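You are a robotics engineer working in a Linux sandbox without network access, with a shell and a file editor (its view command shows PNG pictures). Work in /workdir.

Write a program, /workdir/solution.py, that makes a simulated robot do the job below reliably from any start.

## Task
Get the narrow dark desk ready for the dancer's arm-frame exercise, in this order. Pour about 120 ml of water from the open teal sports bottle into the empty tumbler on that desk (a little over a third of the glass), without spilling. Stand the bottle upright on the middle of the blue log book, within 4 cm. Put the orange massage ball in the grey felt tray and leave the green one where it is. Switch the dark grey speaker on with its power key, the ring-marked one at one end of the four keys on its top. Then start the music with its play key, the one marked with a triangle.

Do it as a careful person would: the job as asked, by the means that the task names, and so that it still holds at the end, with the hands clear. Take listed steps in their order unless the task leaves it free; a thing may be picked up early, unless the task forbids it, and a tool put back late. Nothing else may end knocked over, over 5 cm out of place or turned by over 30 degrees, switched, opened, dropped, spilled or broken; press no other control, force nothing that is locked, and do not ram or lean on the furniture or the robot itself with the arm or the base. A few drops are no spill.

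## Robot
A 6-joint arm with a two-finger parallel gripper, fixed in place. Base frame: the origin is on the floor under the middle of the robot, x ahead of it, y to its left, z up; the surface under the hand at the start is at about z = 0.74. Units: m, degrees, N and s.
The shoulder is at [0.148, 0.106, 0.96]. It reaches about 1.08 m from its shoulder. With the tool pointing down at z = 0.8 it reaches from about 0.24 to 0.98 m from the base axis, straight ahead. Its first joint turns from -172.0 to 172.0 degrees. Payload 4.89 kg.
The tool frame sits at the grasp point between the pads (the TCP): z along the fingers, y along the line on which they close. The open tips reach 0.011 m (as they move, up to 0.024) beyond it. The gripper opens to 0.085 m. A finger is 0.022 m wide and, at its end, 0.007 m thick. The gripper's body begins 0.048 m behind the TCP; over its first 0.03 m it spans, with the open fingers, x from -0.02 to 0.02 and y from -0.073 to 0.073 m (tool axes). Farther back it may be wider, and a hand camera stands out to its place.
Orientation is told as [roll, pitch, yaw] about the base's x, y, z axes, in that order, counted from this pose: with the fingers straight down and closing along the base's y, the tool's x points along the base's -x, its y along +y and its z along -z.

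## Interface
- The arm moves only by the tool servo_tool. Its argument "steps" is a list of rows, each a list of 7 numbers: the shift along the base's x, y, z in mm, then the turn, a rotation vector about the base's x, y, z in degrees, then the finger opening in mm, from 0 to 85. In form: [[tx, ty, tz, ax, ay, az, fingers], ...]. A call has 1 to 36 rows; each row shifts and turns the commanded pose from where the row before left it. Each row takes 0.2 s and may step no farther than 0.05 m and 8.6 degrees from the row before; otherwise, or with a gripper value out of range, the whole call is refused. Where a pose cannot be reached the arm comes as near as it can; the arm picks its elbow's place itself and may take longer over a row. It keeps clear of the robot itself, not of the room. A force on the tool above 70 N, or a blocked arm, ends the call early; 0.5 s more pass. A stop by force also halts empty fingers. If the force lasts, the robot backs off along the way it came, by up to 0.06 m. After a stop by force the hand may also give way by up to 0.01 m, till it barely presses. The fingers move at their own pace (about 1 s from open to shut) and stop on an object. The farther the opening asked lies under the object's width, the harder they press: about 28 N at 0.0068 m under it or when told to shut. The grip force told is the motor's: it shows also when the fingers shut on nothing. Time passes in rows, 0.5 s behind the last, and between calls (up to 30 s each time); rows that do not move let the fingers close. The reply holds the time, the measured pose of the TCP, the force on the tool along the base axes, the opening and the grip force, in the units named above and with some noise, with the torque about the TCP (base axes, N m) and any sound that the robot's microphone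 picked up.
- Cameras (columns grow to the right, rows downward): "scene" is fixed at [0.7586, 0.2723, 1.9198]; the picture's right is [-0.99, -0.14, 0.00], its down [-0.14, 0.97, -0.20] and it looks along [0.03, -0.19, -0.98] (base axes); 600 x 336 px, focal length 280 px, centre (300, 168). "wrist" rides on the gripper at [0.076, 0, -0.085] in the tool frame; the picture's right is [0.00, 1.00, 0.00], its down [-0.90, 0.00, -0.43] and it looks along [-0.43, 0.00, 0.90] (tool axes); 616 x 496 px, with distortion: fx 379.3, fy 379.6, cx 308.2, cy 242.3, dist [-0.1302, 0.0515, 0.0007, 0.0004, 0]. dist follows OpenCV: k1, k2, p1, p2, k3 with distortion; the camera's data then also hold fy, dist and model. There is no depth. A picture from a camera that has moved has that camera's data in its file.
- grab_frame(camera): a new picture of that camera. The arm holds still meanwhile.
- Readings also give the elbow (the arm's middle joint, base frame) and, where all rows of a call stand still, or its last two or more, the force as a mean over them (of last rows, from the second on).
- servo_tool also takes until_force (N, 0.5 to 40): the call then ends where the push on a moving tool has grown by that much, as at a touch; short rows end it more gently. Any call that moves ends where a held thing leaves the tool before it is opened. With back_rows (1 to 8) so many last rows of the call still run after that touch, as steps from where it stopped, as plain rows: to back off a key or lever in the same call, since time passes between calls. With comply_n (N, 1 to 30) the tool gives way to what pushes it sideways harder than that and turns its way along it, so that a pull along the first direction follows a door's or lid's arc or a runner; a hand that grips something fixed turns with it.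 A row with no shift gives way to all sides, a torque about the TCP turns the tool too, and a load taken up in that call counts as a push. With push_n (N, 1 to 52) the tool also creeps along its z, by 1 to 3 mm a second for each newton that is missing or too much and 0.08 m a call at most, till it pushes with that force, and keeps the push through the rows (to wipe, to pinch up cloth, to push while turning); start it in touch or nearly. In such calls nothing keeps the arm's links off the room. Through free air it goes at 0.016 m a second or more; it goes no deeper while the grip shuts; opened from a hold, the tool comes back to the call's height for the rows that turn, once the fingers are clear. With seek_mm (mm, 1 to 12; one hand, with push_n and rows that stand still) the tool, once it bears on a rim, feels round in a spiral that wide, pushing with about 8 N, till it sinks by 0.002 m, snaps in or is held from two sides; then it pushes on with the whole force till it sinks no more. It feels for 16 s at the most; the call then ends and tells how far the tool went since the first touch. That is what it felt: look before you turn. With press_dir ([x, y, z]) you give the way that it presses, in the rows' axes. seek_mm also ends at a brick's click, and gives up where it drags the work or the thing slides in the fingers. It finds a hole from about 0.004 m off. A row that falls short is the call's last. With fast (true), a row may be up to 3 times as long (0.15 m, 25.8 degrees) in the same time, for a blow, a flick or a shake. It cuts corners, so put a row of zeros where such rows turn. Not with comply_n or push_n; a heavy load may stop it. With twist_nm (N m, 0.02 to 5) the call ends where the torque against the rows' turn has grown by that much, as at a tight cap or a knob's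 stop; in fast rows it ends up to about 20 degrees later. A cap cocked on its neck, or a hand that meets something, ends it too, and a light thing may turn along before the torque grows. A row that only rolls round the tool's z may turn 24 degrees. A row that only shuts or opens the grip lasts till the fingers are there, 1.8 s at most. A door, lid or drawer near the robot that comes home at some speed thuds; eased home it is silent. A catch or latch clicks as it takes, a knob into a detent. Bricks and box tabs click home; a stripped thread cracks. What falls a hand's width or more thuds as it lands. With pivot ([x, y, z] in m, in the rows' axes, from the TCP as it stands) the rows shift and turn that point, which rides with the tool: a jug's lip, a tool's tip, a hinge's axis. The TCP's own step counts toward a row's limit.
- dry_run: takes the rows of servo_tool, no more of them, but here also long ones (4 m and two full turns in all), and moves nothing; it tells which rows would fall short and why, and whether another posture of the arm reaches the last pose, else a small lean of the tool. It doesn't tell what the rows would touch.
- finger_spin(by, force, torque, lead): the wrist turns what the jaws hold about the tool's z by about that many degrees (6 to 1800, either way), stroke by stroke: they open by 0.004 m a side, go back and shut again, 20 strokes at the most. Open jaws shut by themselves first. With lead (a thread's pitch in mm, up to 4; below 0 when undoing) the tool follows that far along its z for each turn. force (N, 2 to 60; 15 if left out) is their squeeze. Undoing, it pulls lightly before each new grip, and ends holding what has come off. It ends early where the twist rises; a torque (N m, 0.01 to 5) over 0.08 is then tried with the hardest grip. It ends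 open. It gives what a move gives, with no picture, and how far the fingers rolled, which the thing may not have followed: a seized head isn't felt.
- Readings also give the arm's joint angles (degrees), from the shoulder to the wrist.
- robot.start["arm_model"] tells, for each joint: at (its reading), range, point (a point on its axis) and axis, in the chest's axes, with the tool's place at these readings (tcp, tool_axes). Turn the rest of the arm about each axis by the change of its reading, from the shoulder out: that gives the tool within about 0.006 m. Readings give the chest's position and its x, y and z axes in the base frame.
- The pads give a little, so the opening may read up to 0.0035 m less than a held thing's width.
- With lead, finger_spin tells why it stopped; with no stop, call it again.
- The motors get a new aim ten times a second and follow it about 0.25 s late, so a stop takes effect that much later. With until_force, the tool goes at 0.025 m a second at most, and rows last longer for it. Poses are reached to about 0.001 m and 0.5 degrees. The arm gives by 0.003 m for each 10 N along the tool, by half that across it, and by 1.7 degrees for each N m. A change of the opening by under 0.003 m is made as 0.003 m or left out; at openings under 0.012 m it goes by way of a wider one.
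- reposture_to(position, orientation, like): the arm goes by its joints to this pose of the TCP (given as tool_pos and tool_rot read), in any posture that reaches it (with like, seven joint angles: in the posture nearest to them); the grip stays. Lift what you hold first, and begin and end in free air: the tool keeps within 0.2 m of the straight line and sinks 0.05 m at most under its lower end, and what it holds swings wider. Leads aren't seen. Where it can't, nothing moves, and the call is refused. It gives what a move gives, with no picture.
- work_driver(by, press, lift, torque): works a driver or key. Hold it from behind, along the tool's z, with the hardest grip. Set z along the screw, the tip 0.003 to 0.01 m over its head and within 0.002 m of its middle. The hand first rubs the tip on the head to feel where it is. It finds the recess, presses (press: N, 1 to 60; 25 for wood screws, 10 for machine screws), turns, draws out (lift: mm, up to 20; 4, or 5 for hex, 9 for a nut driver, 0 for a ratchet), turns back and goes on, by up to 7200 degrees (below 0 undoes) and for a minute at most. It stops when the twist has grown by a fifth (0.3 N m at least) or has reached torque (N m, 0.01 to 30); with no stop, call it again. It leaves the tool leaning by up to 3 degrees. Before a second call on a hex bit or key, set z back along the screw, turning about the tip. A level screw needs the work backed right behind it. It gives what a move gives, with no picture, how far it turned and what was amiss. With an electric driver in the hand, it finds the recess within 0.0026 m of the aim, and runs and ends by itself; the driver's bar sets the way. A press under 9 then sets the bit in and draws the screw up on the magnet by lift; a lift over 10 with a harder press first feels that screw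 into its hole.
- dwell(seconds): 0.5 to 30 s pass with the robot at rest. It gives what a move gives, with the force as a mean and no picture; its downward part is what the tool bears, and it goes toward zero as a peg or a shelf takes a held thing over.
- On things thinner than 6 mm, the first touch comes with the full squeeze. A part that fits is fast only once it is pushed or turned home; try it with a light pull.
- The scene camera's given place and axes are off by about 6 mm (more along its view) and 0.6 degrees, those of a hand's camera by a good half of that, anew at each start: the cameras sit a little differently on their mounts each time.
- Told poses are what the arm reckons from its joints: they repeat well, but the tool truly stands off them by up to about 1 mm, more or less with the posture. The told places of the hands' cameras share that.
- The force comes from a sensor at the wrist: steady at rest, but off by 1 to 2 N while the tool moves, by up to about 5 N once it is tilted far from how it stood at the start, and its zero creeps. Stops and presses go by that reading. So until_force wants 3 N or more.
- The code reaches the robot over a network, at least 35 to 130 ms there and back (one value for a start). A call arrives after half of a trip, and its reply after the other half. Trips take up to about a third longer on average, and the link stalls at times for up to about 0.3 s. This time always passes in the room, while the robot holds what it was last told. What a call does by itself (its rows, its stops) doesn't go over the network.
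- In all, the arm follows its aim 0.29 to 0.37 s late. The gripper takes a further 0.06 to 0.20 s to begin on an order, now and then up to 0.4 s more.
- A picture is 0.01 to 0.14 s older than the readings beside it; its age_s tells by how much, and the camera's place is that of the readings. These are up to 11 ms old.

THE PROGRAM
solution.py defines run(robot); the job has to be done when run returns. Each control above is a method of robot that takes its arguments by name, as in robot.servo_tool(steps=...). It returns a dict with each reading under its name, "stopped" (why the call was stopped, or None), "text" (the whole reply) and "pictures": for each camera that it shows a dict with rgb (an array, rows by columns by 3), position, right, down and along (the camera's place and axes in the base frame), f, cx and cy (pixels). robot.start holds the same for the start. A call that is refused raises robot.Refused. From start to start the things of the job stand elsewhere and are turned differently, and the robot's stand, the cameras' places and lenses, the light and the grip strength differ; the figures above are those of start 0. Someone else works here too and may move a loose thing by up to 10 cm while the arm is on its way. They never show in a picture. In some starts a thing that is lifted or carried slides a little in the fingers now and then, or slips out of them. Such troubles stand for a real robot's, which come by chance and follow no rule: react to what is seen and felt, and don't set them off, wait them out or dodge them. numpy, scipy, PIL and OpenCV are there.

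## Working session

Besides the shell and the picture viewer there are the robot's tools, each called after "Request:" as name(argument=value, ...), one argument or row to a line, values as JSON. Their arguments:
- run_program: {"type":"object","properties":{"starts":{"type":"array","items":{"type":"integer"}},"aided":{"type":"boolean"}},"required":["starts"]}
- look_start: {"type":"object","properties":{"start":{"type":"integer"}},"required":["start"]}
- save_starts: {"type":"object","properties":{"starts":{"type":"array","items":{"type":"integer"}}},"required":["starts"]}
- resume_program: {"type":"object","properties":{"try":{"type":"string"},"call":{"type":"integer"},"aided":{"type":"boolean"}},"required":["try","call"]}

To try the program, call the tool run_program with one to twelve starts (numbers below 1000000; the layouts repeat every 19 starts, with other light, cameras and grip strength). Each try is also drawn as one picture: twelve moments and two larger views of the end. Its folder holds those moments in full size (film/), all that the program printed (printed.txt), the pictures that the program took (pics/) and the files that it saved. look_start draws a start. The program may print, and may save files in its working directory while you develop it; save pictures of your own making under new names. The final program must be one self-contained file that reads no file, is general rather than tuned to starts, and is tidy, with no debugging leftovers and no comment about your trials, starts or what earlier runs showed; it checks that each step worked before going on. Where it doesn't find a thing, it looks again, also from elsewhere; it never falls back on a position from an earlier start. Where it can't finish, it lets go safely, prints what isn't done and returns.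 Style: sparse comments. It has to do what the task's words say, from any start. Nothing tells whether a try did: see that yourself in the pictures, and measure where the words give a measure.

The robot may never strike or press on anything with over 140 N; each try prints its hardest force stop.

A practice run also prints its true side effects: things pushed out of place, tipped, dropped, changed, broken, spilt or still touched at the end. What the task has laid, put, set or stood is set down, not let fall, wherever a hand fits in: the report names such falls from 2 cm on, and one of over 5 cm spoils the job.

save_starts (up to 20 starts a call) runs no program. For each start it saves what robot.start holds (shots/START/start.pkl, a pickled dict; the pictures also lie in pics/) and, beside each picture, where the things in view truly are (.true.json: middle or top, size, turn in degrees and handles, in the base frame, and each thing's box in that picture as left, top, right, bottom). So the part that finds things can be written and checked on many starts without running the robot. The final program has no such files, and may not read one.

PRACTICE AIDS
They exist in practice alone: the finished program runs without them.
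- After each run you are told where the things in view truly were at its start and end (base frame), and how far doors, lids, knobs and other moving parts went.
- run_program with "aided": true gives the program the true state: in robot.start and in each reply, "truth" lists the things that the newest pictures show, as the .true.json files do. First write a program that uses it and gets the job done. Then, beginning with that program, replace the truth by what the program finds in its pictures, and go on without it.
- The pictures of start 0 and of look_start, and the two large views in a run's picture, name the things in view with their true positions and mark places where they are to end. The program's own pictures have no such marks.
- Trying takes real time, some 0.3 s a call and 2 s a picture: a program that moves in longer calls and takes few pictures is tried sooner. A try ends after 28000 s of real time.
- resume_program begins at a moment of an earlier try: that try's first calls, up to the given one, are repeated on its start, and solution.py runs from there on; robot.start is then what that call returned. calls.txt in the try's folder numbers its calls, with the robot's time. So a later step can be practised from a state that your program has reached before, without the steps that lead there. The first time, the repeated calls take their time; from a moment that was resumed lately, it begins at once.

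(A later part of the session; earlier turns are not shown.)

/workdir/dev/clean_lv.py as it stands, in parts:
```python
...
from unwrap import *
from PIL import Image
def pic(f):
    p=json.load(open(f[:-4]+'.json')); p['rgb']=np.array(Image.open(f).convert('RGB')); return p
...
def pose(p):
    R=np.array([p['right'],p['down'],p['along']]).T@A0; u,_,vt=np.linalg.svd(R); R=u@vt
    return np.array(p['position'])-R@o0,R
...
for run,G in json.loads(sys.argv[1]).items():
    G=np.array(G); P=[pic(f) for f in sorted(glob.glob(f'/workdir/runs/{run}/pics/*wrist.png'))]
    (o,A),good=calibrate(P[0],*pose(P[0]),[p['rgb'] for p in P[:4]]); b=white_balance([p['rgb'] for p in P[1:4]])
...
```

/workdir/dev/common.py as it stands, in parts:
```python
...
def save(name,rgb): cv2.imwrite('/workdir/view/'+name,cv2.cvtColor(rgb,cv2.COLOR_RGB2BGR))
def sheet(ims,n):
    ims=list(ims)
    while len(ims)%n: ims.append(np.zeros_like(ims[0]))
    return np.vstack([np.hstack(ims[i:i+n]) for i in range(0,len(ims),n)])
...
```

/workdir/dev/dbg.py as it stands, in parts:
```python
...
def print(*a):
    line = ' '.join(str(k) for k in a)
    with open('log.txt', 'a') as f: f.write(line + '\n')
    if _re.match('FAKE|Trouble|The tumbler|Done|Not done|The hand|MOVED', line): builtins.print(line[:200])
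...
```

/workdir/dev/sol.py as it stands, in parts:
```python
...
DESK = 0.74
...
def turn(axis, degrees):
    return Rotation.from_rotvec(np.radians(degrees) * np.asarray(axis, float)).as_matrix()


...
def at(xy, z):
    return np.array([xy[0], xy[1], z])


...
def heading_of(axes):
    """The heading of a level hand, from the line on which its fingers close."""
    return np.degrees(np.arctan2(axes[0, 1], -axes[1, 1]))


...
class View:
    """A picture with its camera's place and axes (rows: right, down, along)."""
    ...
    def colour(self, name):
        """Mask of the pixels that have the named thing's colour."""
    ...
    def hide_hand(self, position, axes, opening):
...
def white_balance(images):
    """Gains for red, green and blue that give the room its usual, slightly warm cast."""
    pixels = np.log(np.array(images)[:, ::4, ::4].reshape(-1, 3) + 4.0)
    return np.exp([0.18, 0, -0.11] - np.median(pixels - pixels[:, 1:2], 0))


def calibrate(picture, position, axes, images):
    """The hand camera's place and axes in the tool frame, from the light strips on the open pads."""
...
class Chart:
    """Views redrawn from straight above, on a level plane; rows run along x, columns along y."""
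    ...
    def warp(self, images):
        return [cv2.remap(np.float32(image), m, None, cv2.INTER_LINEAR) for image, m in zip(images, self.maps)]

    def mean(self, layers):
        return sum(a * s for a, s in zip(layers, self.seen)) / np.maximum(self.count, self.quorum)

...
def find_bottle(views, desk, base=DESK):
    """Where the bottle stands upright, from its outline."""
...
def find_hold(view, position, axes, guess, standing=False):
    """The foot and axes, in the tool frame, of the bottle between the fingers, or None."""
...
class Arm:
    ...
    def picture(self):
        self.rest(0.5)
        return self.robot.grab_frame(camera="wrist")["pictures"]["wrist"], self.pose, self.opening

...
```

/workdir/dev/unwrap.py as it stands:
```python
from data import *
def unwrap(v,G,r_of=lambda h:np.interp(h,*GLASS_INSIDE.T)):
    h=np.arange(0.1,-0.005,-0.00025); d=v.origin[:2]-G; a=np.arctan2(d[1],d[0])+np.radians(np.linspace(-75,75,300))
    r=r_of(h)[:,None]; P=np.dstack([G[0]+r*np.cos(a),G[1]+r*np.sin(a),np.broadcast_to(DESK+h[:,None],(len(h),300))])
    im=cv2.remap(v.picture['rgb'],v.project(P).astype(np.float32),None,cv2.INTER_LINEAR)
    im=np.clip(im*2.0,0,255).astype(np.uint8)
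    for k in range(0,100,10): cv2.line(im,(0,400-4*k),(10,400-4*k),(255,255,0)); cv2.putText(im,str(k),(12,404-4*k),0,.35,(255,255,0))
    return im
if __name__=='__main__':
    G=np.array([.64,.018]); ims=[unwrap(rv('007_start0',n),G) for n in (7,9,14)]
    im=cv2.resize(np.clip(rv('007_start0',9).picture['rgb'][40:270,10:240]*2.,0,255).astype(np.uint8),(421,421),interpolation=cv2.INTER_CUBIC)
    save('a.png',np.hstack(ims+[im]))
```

View /workdir/view/b.png

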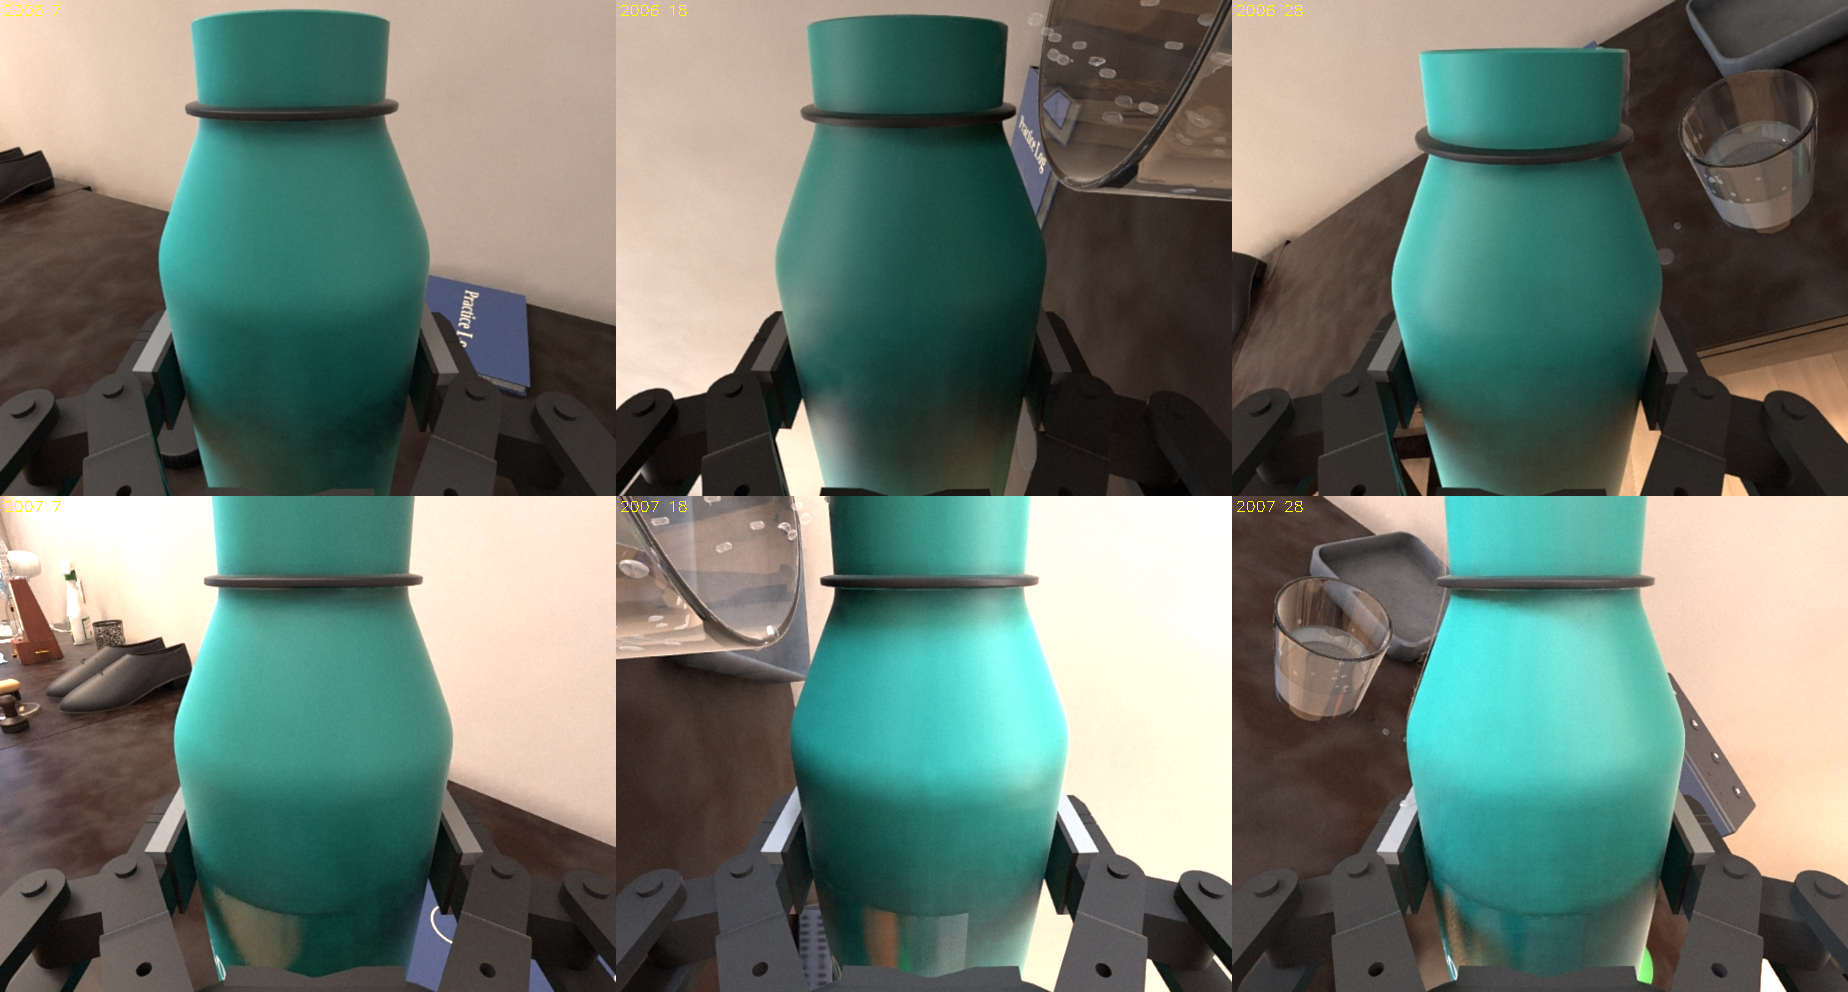

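```bash
cd /workdir/dev; cat > wet.py <<'E'
import sys,json,re
from unwrap import *
from PIL import Image
exec(open('clean_lv.py').read().split('ims=[]')[0].split('from PIL import Image')[1])
ims=[]
for run,(gx,gy,k0) in json.loads(sys.argv[1]).items():
    G=np.array([gx,gy]); P=[pic(f) for f in sorted(glob.glob(f'/workdir/runs/{run}/pics/*wrist.png'))]
    (o,A),good=calibrate(P[0],*pose(P[0]),[p['rgb'] for p in P[:4]]); b=white_balance([p['rgb'] for p in P[1:4]])
    c=[]
    for k,p in enumerate(P):
        if k<k0: continue
        t,R=pose(p); v=View(p,t+R@o,A@R.T,b); v.hide_hand(t,R,.085); v.clear[cv2.dilate(v.colour('bottle'),np.ones((5,5)))>0]=0
        ch=Chart([v],G-.15,G+.15,DESK,.001); front=((ch.points-v.origin)@v.axes[2]>.05)
        c.append(((ch.seen[0]*front).mean(),k,np.clip(ch.warp([p['rgb']*b])[0]*1.8,0,255).astype(np.uint8)))
    c.sort(key=lambda x:-x[0]); 
    for f,k,im in c[:2]:
        im=im.copy(); cv2.putText(im,f"{run[-4:]} {k}",(3,15),0,.5,(255,255,0)); ims.append(cv2.resize(im,(300,300)))
save('a.png',sheet(ims,6))
E
python3 wet.py '{"015_start2000":[0.541,0.155,43],"015_start2001":[0.72,0.262,39],"015_start2002":[0.69,-0.034,27],"015_start2003":[0.739,0.198,26],"015_start2004":[0.611,-0.012,27],"015_start2005":[0.656,0.105,26],"015_start2006":[0.571,0.126,28],"015_start2007":[0.625,0.046,28],"015_start2008":[0.605,0.145,29],"015_start2009":[0.59,0.187,33]}'
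```

```text
(no output)
```

View /workdir/view/a.png

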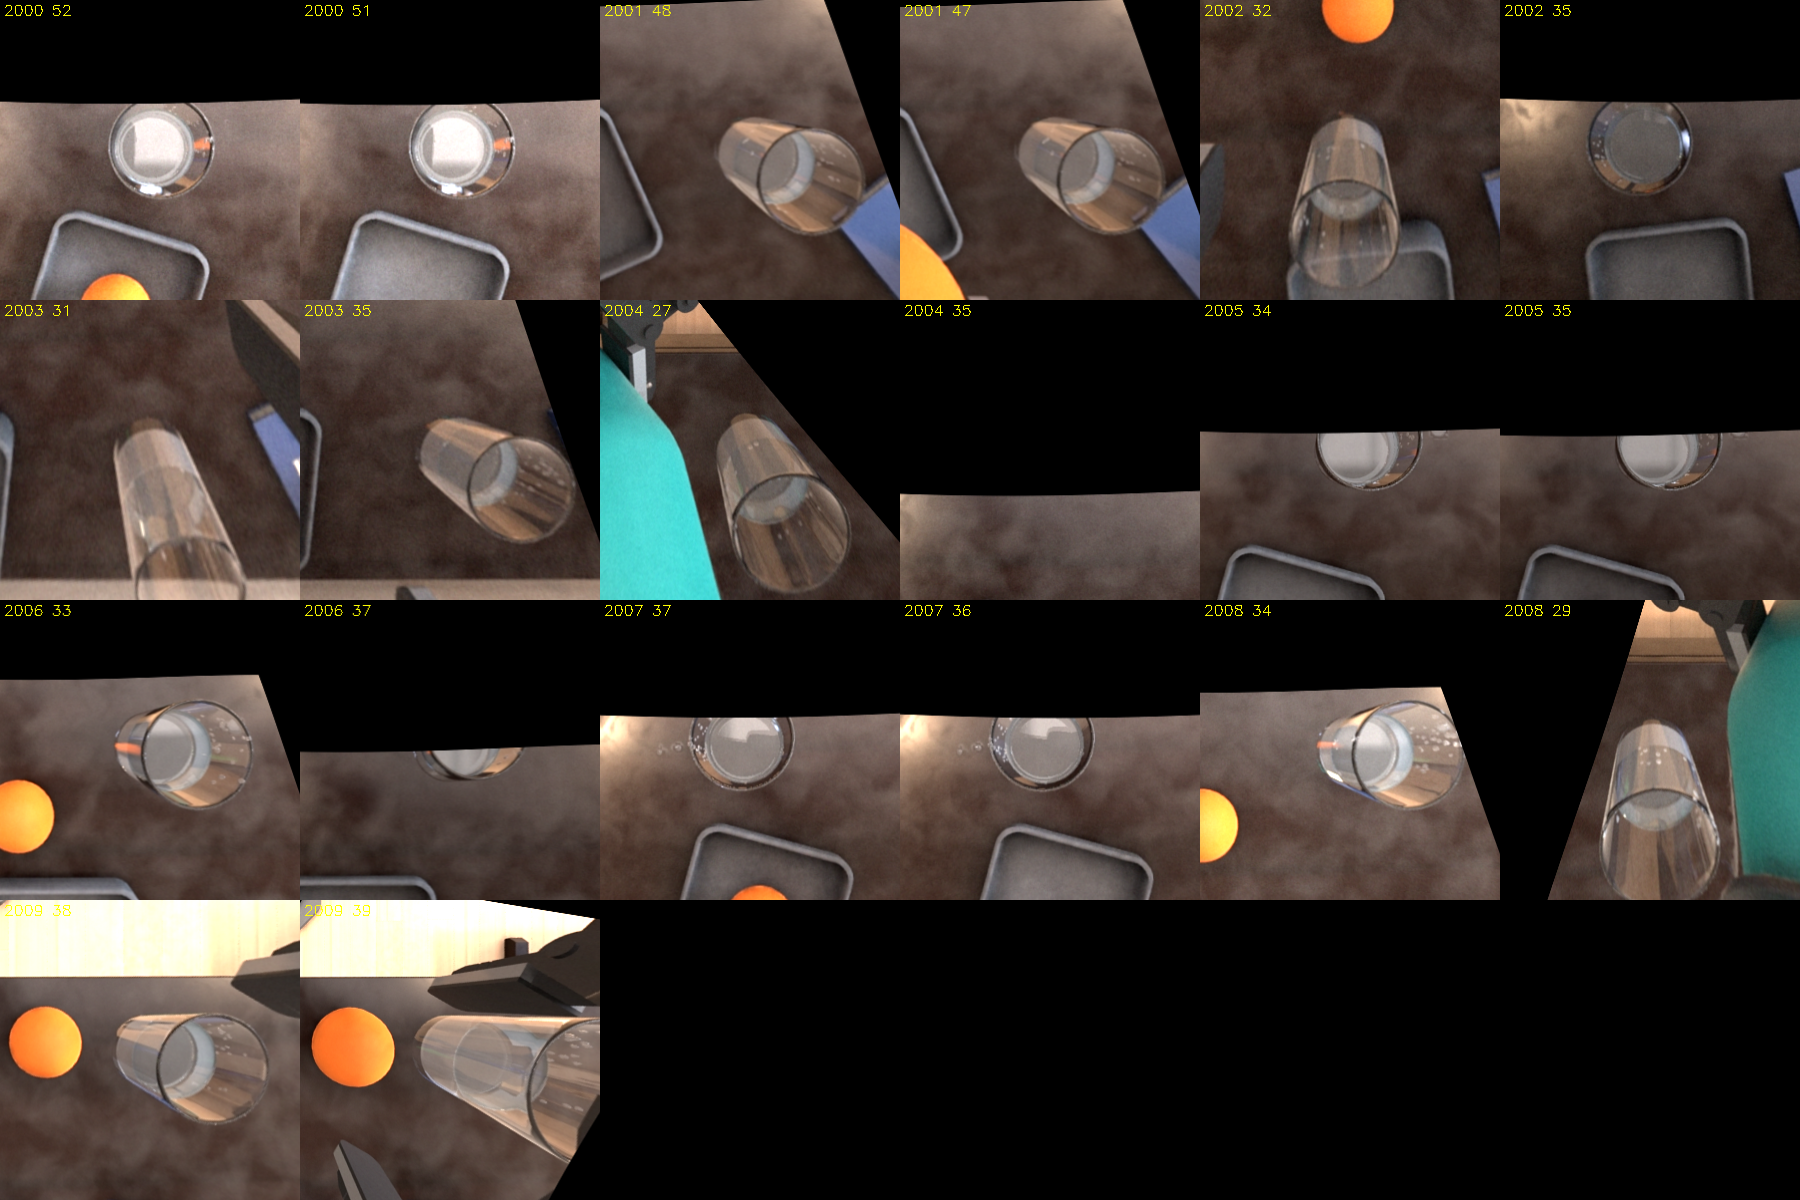

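```bash
cd /workdir/dev; python3 - <<'E'
from common import *
from PIL import Image
import glob
fs=sorted(glob.glob(f'/workdir/runs/015_start2000/pics/*wrist.png'))
ims=[]
for k in range(6,42):
    im=np.array(Image.open(fs[k]).convert('RGB')); im=cv2.resize(im,None,fx=.3,fy=.3,interpolation=cv2.INTER_AREA); cv2.putText(im,f'{k}',(3,15),0,.5,(255,255,0)); ims.append(im)
save('b.png',sheet(ims,9))
E
```

```text
(no output)
```

View /workdir/view/b.png

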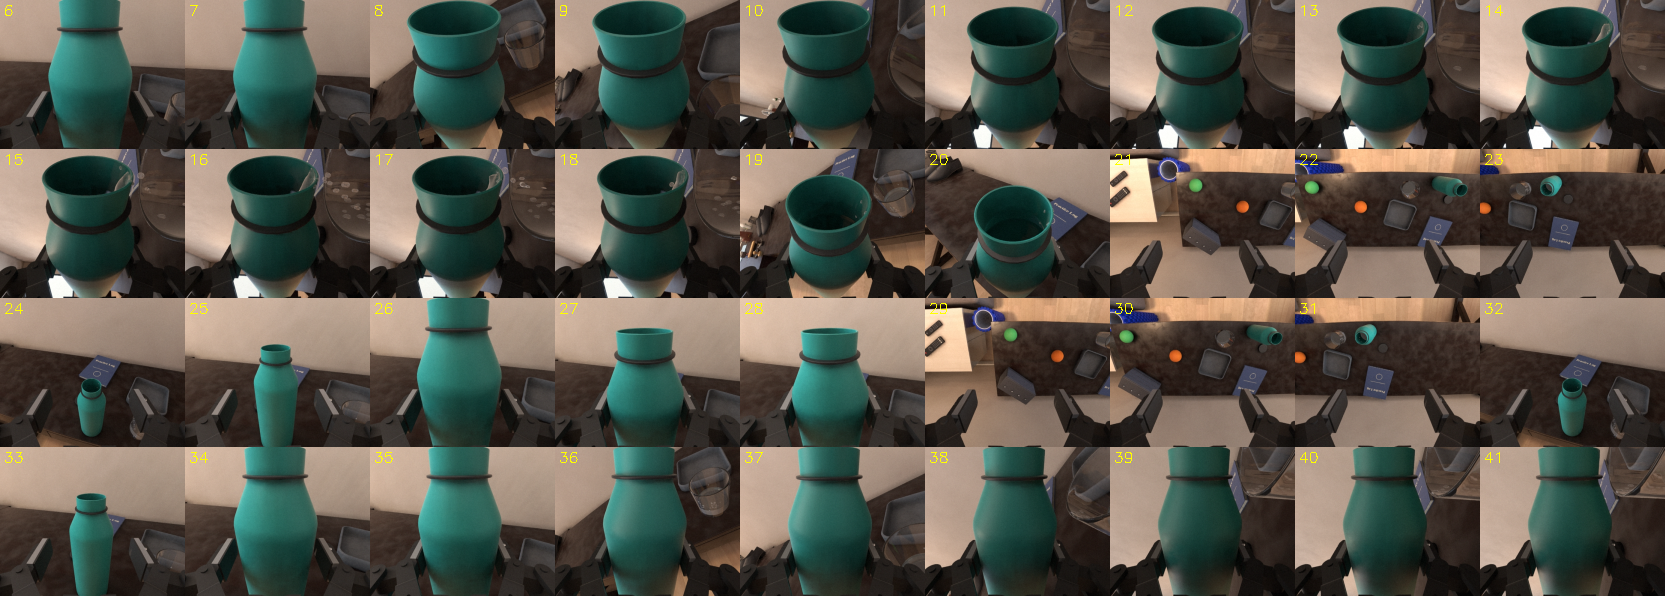

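Request:
run_program(
  starts=[2010,2011,2012,2013,2014,2015,2016,2017,2018],
)

```text
start 2010: the program ran to its end; ended at 312 s after 211 calls; force stops 0; side effects: none; picture: runs/016_start2010/film.png
truly, at the start (base frame, m): sports bottle middle [0.535, 0.48, 0.844], turned 180.0 degrees; tumbler middle [0.534, 0.075, 0.786], turned -120.0 degrees; practice log book middle [0.755, 0.274, 0.746], turned -163.0 degrees; massage ball middle [0.651, -0.123, 0.771], turned -88.0 degrees; felt tray middle [0.788, 0.05, 0.755], turned -116.0 degrees; sports bottle cap middle [0.55, 0.38, 0.748], turned 180.0 degrees
truly, at the end (base frame, m): sports bottle middle [0.757, 0.274, 0.856], turned 157.0 degrees; tumbler middle [0.534, 0.075, 0.786], turned -120.0 degrees; practice log book middle [0.755, 0.274, 0.746], turned -163.0 degrees; massage ball middle [0.784, 0.051, 0.776], turned -78.0 degrees; felt tray middle [0.788, 0.05, 0.755], turned -116.0 degrees; speaker power key middle [0.797, -0.257, 0.859], slid to -0.0 (shut 0.0, open 0.002); speaker play key middle [0.77, -0.291, 0.859], slid to -0.0 (shut 0.0, open 0.002); speaker volume down key middle [0.743, -0.326, 0.859], slid to -0.0 (shut 0.0, open 0.002); speaker volume up key middle [0.716, -0.361, 0.859], slid to -0.0 (shut 0.0, open 0.002); portable speaker middle [0.746, -0.301, 0.799], turned -128.0 degrees; massage ball middle [0.52, -0.236, 0.771], turned 180.0 degrees
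truly, parts that move: speaker power key slides from 0 (shut) to 2 (open) mm: -0 at the start, -0 to 1.3 on the way, -0 at the end; speaker play key slides from 0 (shut) to 2 (open) mm: -0 at the start, -0 to 1.3 on the way, -0 at the end; speaker volume up key slides from 0 (shut) to 2 (open) mm: -0 at the start, -0 to -0 on the way, -0 at the end; speaker volume down key slides from 0 (shut) to 2 (open) mm: -0 at the start, -0 to -0 on the way, -0 at the end; desk drawer slides from 0 (shut) to 300 (open) mm: 0 at the start, 0 to 0 on the way, 0 at the end
The tumbler holds 114 ml.
Done.

start 2011: the program ran to its end; ended at 326 s after 212 calls; force stops 0; side effects: none; picture: runs/016_start2011/film.png
truly, at the start (base frame, m): sports bottle middle [0.682, 0.512, 0.844], turned -98.0 degrees; tumbler middle [0.592, 0.094, 0.786], turned -18.0 degrees; practice log book middle [0.852, 0.341, 0.746], turned 104.0 degrees; massage ball middle [0.608, -0.143, 0.771], turned -128.0 degrees; felt tray middle [0.824, 0.093, 0.755], turned -68.0 degrees; speaker power key middle [0.897, -0.256, 0.859], slid to -0.0 (shut 0.0, open 0.002); speaker play key middle [0.87, -0.291, 0.859], slid to -0.0 (shut 0.0, open 0.002); massage ball middle [0.62, -0.237, 0.771], turned 180.0 degrees
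truly, at the end (base frame, m): sports bottle middle [0.851, 0.341, 0.856], turned -113.0 degrees; tumbler middle [0.592, 0.094, 0.786], turned -18.0 degrees; practice log book middle [0.852, 0.341, 0.746], turned 104.0 degrees; massage ball middle [0.822, 0.095, 0.776], turned -58.0 degrees; felt tray middle [0.824, 0.093, 0.755], turned -68.0 degrees; speaker power key middle [0.897, -0.256, 0.859], slid to -0.0 (shut 0.0, open 0.002); speaker play key middle [0.87, -0.291, 0.859], slid to -0.0 (shut 0.0, open 0.002); speaker volume down key middle [0.843, -0.326, 0.859], slid to -0.0 (shut 0.0, open 0.002); speaker volume up key middle [0.816, -0.36, 0.859], slid to -0.0 (shut 0.0, open 0.002); portable speaker middle [0.846, -0.301, 0.799], turned -128.0 degrees; massage ball middle [0.62, -0.237, 0.771], turned 180.0 degrees
truly, parts that move: speaker power key slides from 0 (shut) to 2 (open) mm: -0 at the start, -0 to 1.3 on the way, -0 at the end; speaker play key slides from 0 (shut) to 2 (open) mm: -0 at the start, -0 to 1.3 on the way, -0 at the end; desk drawer slides from 0 (shut) to 300 (open) mm: 0 at the start, 0 to 0 on the way, 0 at the end; speaker volume down key slides from 0 (shut) to 2 (open) mm: -0 at the start, -0 to -0 on the way, -0 at the end; speaker volume up key slides from 0 (shut) to 2 (open) mm: -0 at the start, -0 to -0 on the way, -0 at the end
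The tumbler holds 127 ml.
Done.

start 2012: the program ran to its end; ended at 317 s after 217 calls; force stops 0; side effects: none; picture: runs/016_start2012/film.png
truly, at the start (base frame, m): sports bottle middle [0.539, 0.048, 0.844], turned -1.0 degrees; tumbler middle [0.652, 0.088, 0.786], turned 94.0 degrees; practice log book middle [0.831, 0.125, 0.746], turned 171.0 degrees; massage ball middle [0.625, -0.163, 0.771], turned -12.0 degrees; felt tray middle [0.783, -0.111, 0.755], turned 90.0 degrees; speaker play key middle [0.82, -0.341, 0.859], slid to -0.0 (shut 0.0, open 0.002)
truly, at the end (base frame, m): sports bottle middle [0.829, 0.125, 0.856], turned -3.0 degrees; tumbler middle [0.652, 0.088, 0.786], turned 94.0 degrees; practice log book middle [0.831, 0.125, 0.746], turned 171.0 degrees; massage ball middle [0.782, -0.111, 0.776], turned -2.0 degrees; felt tray middle [0.783, -0.111, 0.755], turned 90.0 degrees; speaker power key middle [0.847, -0.307, 0.859], slid to -0.0 (shut 0.0, open 0.002); speaker play key middle [0.82, -0.341, 0.859], slid to -0.0 (shut 0.0, open 0.002); speaker volume down key middle [0.793, -0.376, 0.859], slid to -0.0 (shut 0.0, open 0.002); speaker volume up key middle [0.766, -0.411, 0.859], slid to -0.0 (shut 0.0, open 0.002); portable speaker middle [0.796, -0.351, 0.799], turned -128.0 degrees; massage ball middle [0.61, -0.38, 0.771], turned 180.0 degrees
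truly, parts that move: speaker play key slides from 0 (shut) to 2 (open) mm: -0 at the start, -0 to 1.3 on the way, -0 at the end; speaker power key slides from 0 (shut) to 2 (open) mm: -0 at the start, -0 to 1.2 on the way, -0 at the end; desk drawer slides from 0 (shut) to 300 (open) mm: 0 at the start, 0 to 0 on the way, 0 at the end; speaker volume down key slides from 0 (shut) to 2 (open) mm: -0 at the start, -0 to -0 on the way, -0 at the end; speaker volume up key slides from 0 (shut) to 2 (open) mm: -0 at the start, -0 to -0 on the way, -0 at the end
The tumbler holds 115 ml.
Done.

start 2013: the program ran to its end; ended at 314 s after 211 calls; force stops 0; side effects: none; picture: runs/016_start2013/film.png
truly, at the start (base frame, m): sports bottle middle [0.748, 0.217, 0.844], turned 86.0 degrees; tumbler middle [0.585, 0.203, 0.786], turned -74.0 degrees; practice log book middle [0.804, 0.394, 0.746], turned 91.0 degrees; massage ball middle [0.677, -0.298, 0.771], turned 91.0 degrees; felt tray middle [0.672, -0.017, 0.755], turned 151.0 degrees; speaker power key middle [0.897, -0.206, 0.859], slid to -0.0 (shut 0.0, open 0.002); speaker play key middle [0.87, -0.241, 0.859], slid to -0.0 (shut 0.0, open 0.002); massage ball middle [0.62, -0.199, 0.771], turned 180.0 degrees
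truly, at the end (base frame, m): sports bottle middle [0.804, 0.393, 0.856], turned 56.0 degrees; tumbler middle [0.585, 0.203, 0.786], turned -73.0 degrees; practice log book middle [0.804, 0.394, 0.746], turned 91.0 degrees; massage ball middle [0.67, -0.018, 0.776], turned 121.0 degrees; felt tray middle [0.672, -0.017, 0.755], turned 151.0 degrees; speaker power key middle [0.897, -0.206, 0.859], slid to -0.0 (shut 0.0, open 0.002); speaker play key middle [0.87, -0.241, 0.859], slid to -0.0 (shut 0.0, open 0.002); speaker volume down key middle [0.843, -0.276, 0.859], slid to -0.0 (shut 0.0, open 0.002); speaker volume up key middle [0.816, -0.31, 0.859], slid to -0.0 (shut 0.0, open 0.002); portable speaker middle [0.846, -0.251, 0.799], turned -128.0 degrees; massage ball middle [0.62, -0.199, 0.771], turned 180.0 degrees
truly, parts that move: speaker power key slides from 0 (shut) to 2 (open) mm: -0 at the start, -0 to 1.4 on the way, -0 at the end; speaker play key slides from 0 (shut) to 2 (open) mm: -0 at the start, -0 to 1.5 on the way, -0 at the end; desk drawer slides from 0 (shut) to 300 (open) mm: 0 at the start, 0 to 0 on the way, 0 at the end; speaker volume up key slides from 0 (shut) to 2 (open) mm: -0 at the start, -0 to -0 on the way, -0 at the end; speaker volume down key slides from 0 (shut) to 2 (open) mm: -0 at the start, -0 to -0 on the way, -0 at the end
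The tumbler holds 124 ml.
Done.

start 2014: the program ran to its end; ended at 322 s after 217 calls; force stops 0; side effects: none; picture: runs/016_start2014/film.png
truly, at the start (base frame, m): sports bottle middle [0.806, 0.192, 0.844], turned -4.0 degrees; tumbler middle [0.64, 0.018, 0.786], turned 28.0 degrees; practice log book middle [0.813, 0.431, 0.746], turned 168.0 degrees; massage ball middle [0.672, -0.222, 0.771], turned 119.0 degrees; felt tray middle [0.869, 0.031, 0.755], turned 77.0 degrees; sports bottle cap middle [0.65, 0.38, 0.748], turned 180.0 degrees
truly, at the end (base frame, m): sports bottle middle [0.816, 0.432, 0.856], turned 15.0 degrees; tumbler middle [0.64, 0.018, 0.786], turned 28.0 degrees; practice log book middle [0.813, 0.431, 0.746], turned 168.0 degrees; massage ball middle [0.866, 0.031, 0.776], turned 179.0 degrees; felt tray middle [0.869, 0.031, 0.755], turned 77.0 degrees; speaker power key middle [0.897, -0.256, 0.859], slid to -0.0 (shut 0.0, open 0.002); speaker play key middle [0.87, -0.291, 0.859], slid to -0.0 (shut 0.0, open 0.002); speaker volume down key middle [0.843, -0.326, 0.859], slid to -0.0 (shut 0.0, open 0.002); speaker volume up key middle [0.816, -0.36, 0.859], slid to -0.0 (shut 0.0, open 0.002); portable speaker middle [0.846, -0.301, 0.799], turned -128.0 degrees; massage ball middle [0.658, -0.33, 0.771], turned 180.0 degrees
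truly, parts that move: speaker power key slides from 0 (shut) to 2 (open) mm: -0 at the start, -0 to 1.4 on the way, -0 at the end; speaker play key slides from 0 (shut) to 2 (open) mm: -0 at the start, -0 to 1.3 on the way, -0 at the end; desk drawer slides from 0 (shut) to 300 (open) mm: 0 at the start, 0 to 0 on the way, 0 at the end; speaker volume up key slides from 0 (shut) to 2 (open) mm: -0 at the start, -0 to -0 on the way, -0 at the end; speaker volume down key slides from 0 (shut) to 2 (open) mm: -0 at the start, -0 to -0 on the way, -0 at the end
The tumbler holds 116 ml.
Done.

start 2015: the program ran to its end; ended at 309 s after 205 calls; force stops 0; side effects: none; picture: runs/016_start2015/film.png
truly, at the start (base frame, m): sports bottle middle [0.674, 0.434, 0.844], turned -148.0 degrees; tumbler middle [0.573, 0.065, 0.786], turned 146.0 degrees; practice log book middle [0.827, 0.201, 0.746], turned -36.0 degrees; massage ball middle [0.597, -0.121, 0.771], turned 117.0 degrees; felt tray middle [0.81, -0.086, 0.755], turned -174.0 degrees; sports bottle cap middle [0.6, 0.33, 0.748], turned 180.0 degrees
truly, at the end (base frame, m): sports bottle middle [0.827, 0.2, 0.856], turned 174.0 degrees; tumbler middle [0.573, 0.065, 0.786], turned 146.0 degrees; practice log book middle [0.827, 0.201, 0.746], turned -36.0 degrees; massage ball middle [0.807, -0.087, 0.776], turned 117.0 degrees; felt tray middle [0.81, -0.086, 0.755], turned -174.0 degrees; speaker power key middle [0.847, -0.307, 0.859], slid to -0.0 (shut 0.0, open 0.002); speaker play key middle [0.82, -0.341, 0.859], slid to -0.0 (shut 0.0, open 0.002); speaker volume down key middle [0.793, -0.376, 0.859], slid to -0.0 (shut 0.0, open 0.002); speaker volume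 up key middle [0.766, -0.411, 0.859], slid to -0.0 (shut 0.0, open 0.002); portable speaker middle [0.796, -0.351, 0.799], turned -128.0 degrees; massage ball middle [0.57, -0.308, 0.771], turned 180.0 degrees
truly, parts that move: speaker power key slides from 0 (shut) to 2 (open) mm: -0 at the start, -0 to 1.4 on the way, -0 at the end; speaker play key slides from 0 (shut) to 2 (open) mm: -0 at the start, -0 to 1.4 on the way, -0 at the end; desk drawer slides from 0 (shut) to 300 (open) mm: 0 at the start, 0 to 0 on the way, 0 at the end; speaker volume down key slides from 0 (shut) to 2 (open) mm: -0 at the start, -0 to -0 on the way, -0 at the end; speaker volume up key slides from 0 (shut) to 2 (open) mm: -0 at the start, -0 to -0 on the way, -0 at the end
The tumbler holds 125 ml.
Done.

start 2016: the program ran to its end; ended at 322 s after 217 calls; force stops 0; side effects: none; picture: runs/016_start2016/film.png
truly, at the start (base frame, m): sports bottle middle [0.454, 0.264, 0.844], turned 117.0 degrees; tumbler middle [0.449, -0.024, 0.786], turned 5.0 degrees; practice log book middle [0.726, 0.325, 0.746], turned -73.0 degrees; massage ball middle [0.521, -0.44, 0.771], turned 127.0 degrees; felt tray middle [0.725, -0.048, 0.755], turned 106.0 degrees; speaker power key middle [0.797, -0.306, 0.859], slid to -0.0 (shut 0.0, open 0.002); speaker play key middle [0.77, -0.341, 0.859], slid to -0.0 (shut 0.0, open 0.002); massage ball middle [0.52, -0.349, 0.771], turned 180.0 degrees; speaker volume down key middle [0.743, -0.376, 0.859], slid to -0.0 (shut 0.0, open 0.002); portable speaker middle [0.746, -0.351, 0.799], turned -128.0 degrees
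truly, at the end (base frame, m): sports bottle middle [0.723, 0.323, 0.856], turned 146.0 degrees; tumbler middle [0.449, -0.024, 0.786], turned 5.0 degrees; practice log book middle [0.726, 0.325, 0.746], turned -73.0 degrees; massage ball middle [0.724, -0.048, 0.776], turned -163.0 degrees; felt tray middle [0.725, -0.048, 0.755], turned 106.0 degrees; speaker power key middle [0.797, -0.306, 0.859], slid to -0.0 (shut 0.0, open 0.002); speaker play key middle [0.77, -0.341, 0.859], slid to -0.0 (shut 0.0, open 0.002); speaker volume down key middle [0.743, -0.376, 0.859], slid to -0.0 (shut 0.0, open 0.002); speaker volume up key middle [0.716, -0.41, 0.859], slid to -0.0 (shut 0.0, open 0.002); portable speaker middle [0.746, -0.351, 0.799], turned -128.0 degrees; massage ball middle [0.52, -0.349, 0.771], turned 180.0 degrees
truly, parts that move: speaker power key slides from 0 (shut) to 2 (open) mm: -0 at the start, -0 to 1.3 on the way, -0 at the end; speaker play key slides from 0 (shut) to 2 (open) mm: -0 at the start, -0 to 1.3 on the way, -0 at the end; speaker volume down key slides from 0 (shut) to 2 (open) mm: -0 at the start, -0 to -0 on the way, -0 at the end; speaker volume up key slides from 0 (shut) to 2 (open) mm: -0 at the start, -0 to -0 on the way, -0 at the end; desk drawer slides from 0 (shut) to 300 (open) mm: 0 at the start, 0 to 0 on the way, 0 at the end
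The tumbler holds 111 ml.
Done.

start 2017: the program ran to its end; ended at 472 s after 301 calls; force stops 0; side effects: none; picture: runs/016_start2017/film.png
truly, at the start (base frame, m): sports bottle middle [0.518, 0.149, 0.844], turned 161.0 degrees; tumbler middle [0.67, -0.055, 0.786], turned -13.0 degrees; practice log book middle [0.845, 0.334, 0.746], turned 90.0 degrees; massage ball middle [0.529, -0.148, 0.771], turned 121.0 degrees; felt tray middle [0.836, -0.06, 0.755], turned 132.0 degrees; speaker power key middle [0.847, -0.306, 0.859], slid to -0.0 (shut 0.0, open 0.002); speaker play key middle [0.82, -0.341, 0.859], slid to -0.0 (shut 0.0, open 0.002); massage ball middle [0.57, -0.315, 0.771], turned 180.0 degrees; speaker volume up key middle [0.766, -0.41, 0.859], slid to -0.0 (shut 0.0, open 0.002); speaker volume down key middle [0.793, -0.376, 0.859], slid to -0.0 (shut 0.0, open 0.002)
truly, at the end (base frame, m): sports bottle middle [0.843, 0.333, 0.856], turned -173.0 degrees; tumbler middle [0.67, -0.055, 0.786], turned -13.0 degrees; practice log book middle [0.845, 0.334, 0.746], turned 90.0 degrees; massage ball middle [0.835, -0.06, 0.776], turned 141.0 degrees; felt tray middle [0.836, -0.06, 0.755], turned 132.0 degrees; speaker power key middle [0.847, -0.306, 0.859], slid to -0.0 (shut 0.0, open 0.002); speaker play key middle [0.82, -0.341, 0.859], slid to -0.0 (shut 0.0, open 0.002); speaker volume down key middle [0.793, -0.376, 0.859], slid to -0.0 (shut 0.0, open 0.002); speaker volume up key middle [0.766, -0.41, 0.859], slid to -0.0 (shut 0.0, open 0.002); portable speaker middle [0.796, -0.351, 0.799], turned -128.0 degrees; massage ball middle [0.57, -0.315, 0.771], turned 180.0 degrees
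truly, parts that move: speaker power key slides from 0 (shut) to 2 (open) mm: -0 at the start, -0 to 1.4 on the way, -0 at the end; speaker play key slides from 0 (shut) to 2 (open) mm: -0 at the start, -0 to 1.3 on the way, -0 at the end; speaker volume up key slides from 0 (shut) to 2 (open) mm: -0 at the start, -0 to -0 on the way, -0 at the end; speaker volume down key slides from 0 (shut) to 2 (open) mm: -0 at the start, -0 to -0 on the way, -0 at the end; desk drawer slides from 0 (shut) to 300 (open) mm: 0 at the start, 0 to 0 on the way, 0 at the end
Trouble: the bottle has slid down in the fingers
Trouble: the bottle has slid down in the fingers
The tumbler holds 116 ml.
Done.

start 2018: the program ran to its end; ended at 371 s after 247 calls; force stops 0; side effects: none; picture: runs/016_start2018/film.png
truly, at the start (base frame, m): sports bottle middle [0.546, 0.167, 0.844], turned 86.0 degrees; tumbler middle [0.557, -0.044, 0.786], turned 160.0 degrees; practice log book middle [0.856, 0.273, 0.746], turned -87.0 degrees; massage ball middle [0.55, -0.288, 0.771], turned -10.0 degrees; felt tray middle [0.826, -0.034, 0.755], turned -118.0 degrees; speaker play key middle [0.82, -0.341, 0.859], slid to -0.0 (shut 0.0, open 0.002); massage ball middle [0.491, -0.38, 0.771], turned 180.0 degrees; speaker volume up key middle [0.766, -0.411, 0.859], slid to -0.0 (shut 0.0, open 0.002); speaker volume down key middle [0.793, -0.376, 0.859], slid to -0.0 (shut 0.0, open 0.002)
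truly, at the end (base frame, m): sports bottle middle [0.854, 0.275, 0.856], turned 124.0 degrees; tumbler middle [0.557, -0.044, 0.786], turned 160.0 degrees; practice log book middle [0.856, 0.273, 0.746], turned -87.0 degrees; massage ball middle [0.825, -0.035, 0.776], turned -30.0 degrees; felt tray middle [0.826, -0.034, 0.755], turned -118.0 degrees; speaker power key middle [0.847, -0.307, 0.859], slid to -0.0 (shut 0.0, open 0.002); speaker play key middle [0.82, -0.341, 0.859], slid to -0.0 (shut 0.0, open 0.002); speaker volume down key middle [0.793, -0.376, 0.859], slid to -0.0 (shut 0.0, open 0.002); speaker volume up key middle [0.766, -0.411, 0.859], slid to -0.0 (shut 0.0, open 0.002); portable speaker middle [0.796, -0.351, 0.799], turned -128.0 degrees; massage ball middle [0.491, -0.38, 0.771], turned 180.0 degrees
truly, parts that move: speaker play key slides from 0 (shut) to 2 (open) mm: -0 at the start, -0 to 1.3 on the way, -0 at the end; speaker volume up key slides from 0 (shut) to 2 (open) mm: -0 at the start, -0 to -0 on the way, -0 at the end; speaker volume down key slides from 0 (shut) to 2 (open) mm: -0 at the start, -0 to -0 on the way, -0 at the end; speaker power key slides from 0 (shut) to 2 (open) mm: -0 at the start, -0 to 1.3 on the way, -0 at the end; desk drawer slides from 0 (shut) to 300 (open) mm: 0 at the start, 0 to 0 on the way, 0 at the end
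The tumbler holds 121 ml.
Done.
```

```bash
cd /workdir/dev; cat > cl.py <<'E'
import sys,json,re
from unwrap import *
from PIL import Image
exec(open('clean_lv.py').read().split('ims=[]')[0].split('from PIL import Image')[1])
def clean_views(run):
    P=[pic(f) for f in sorted(glob.glob(f'/workdir/runs/{run}/pics/*wrist.png'))]
    (o,A),good=calibrate(P[0],*pose(P[0]),[p['rgb'] for p in P[:4]]); b=white_balance([p['rgb'] for p in P[1:4]])
    def get(k,opening=.068):
        t,R=pose(P[k]); v=View(P[k],t+R@o,A@R.T,b); v.picture=P[k]; v.pose=t,R; v.hide_hand(t,R,opening); return v
    return get,len(P)
def show(h,first):
    if h is None: return 'None'
    c=h[1][:,2]; return 'grip h %.1f off %.1f swivel %.1f'%(-h[0]@c*1000, h[0]@h[1][:,0]*1000, np.degrees(Rotation.from_matrix(h[1]@first[1].T).as_rotvec()[1]))
def first_hold(get,k,xy):
    v=get(k,.085); p,R=v.pose; hold=R.T@(at(xy,DESK)-p),R.T@turn(Z,heading_of(R)); seen=find_hold(v,p,R,hold,standing=True)
    return (seen[0]*[1,0,1],hold[1])
if __name__=='__main__':
    get,n=clean_views('015_start2000'); first=first_hold(get,6,(.505,.303)); print(first)
    for k in range(7,21):
        v=get(k); h=find_hold(v,*v.pose,first); print(k,show(h,first), h and np.degrees(np.arccos((v.pose[1]@h[1])[2,2])).round(1))
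    print(find_bottle([get(k,.085) for k in (21,22,23)],(np.array([0,.3]),np.array([0,1.1]))))
    save('a.png',sheet([get(k).picture['rgb'] for k in (7,8,18,19,20,22)],3))
E
python3 cl.py; grep -h "hold v" /workdir/runs/01[124]*/log.txt | awk '{print $0}' | grep -c NONE
```

```text
(array([-0.11900978,  0.        ,  0.00278936]), array([[ 4.97027297e-04, -2.09579250e-03,  9.99997680e-01],
       [ 2.09315120e-17, -9.99997804e-01, -2.09579276e-03],
       [ 9.99999876e-01,  1.04166621e-06, -4.97026206e-04]]))
7 grip h 119.1 off 3.0 swivel 0.2 0.2
8 grip h 122.3 off -0.5 swivel 20.1 34.4
9 grip h 122.4 off -0.6 swivel 19.9 35.2
10 grip h 122.6 off -0.2 swivel 20.7 62.1
11 grip h 125.2 off -2.4 swivel 19.1 79.8
12 grip h 125.3 off -1.4 swivel 20.0 80.7
13 grip h 125.2 off -2.4 swivel 19.1 81.4
14 grip h 125.5 off -0.5 swivel 20.6 82.3
15 grip h 125.4 off -1.4 swivel 19.9 83.1
16 grip h 125.3 off -1.3 swivel 19.9 84.0
17 grip h 125.1 off -2.0 swivel 19.4 84.4
18 grip h 125.4 off -1.4 swivel 19.9 85.3
19 None None
20 None None
[0.51667606 0.31568083]
1
```

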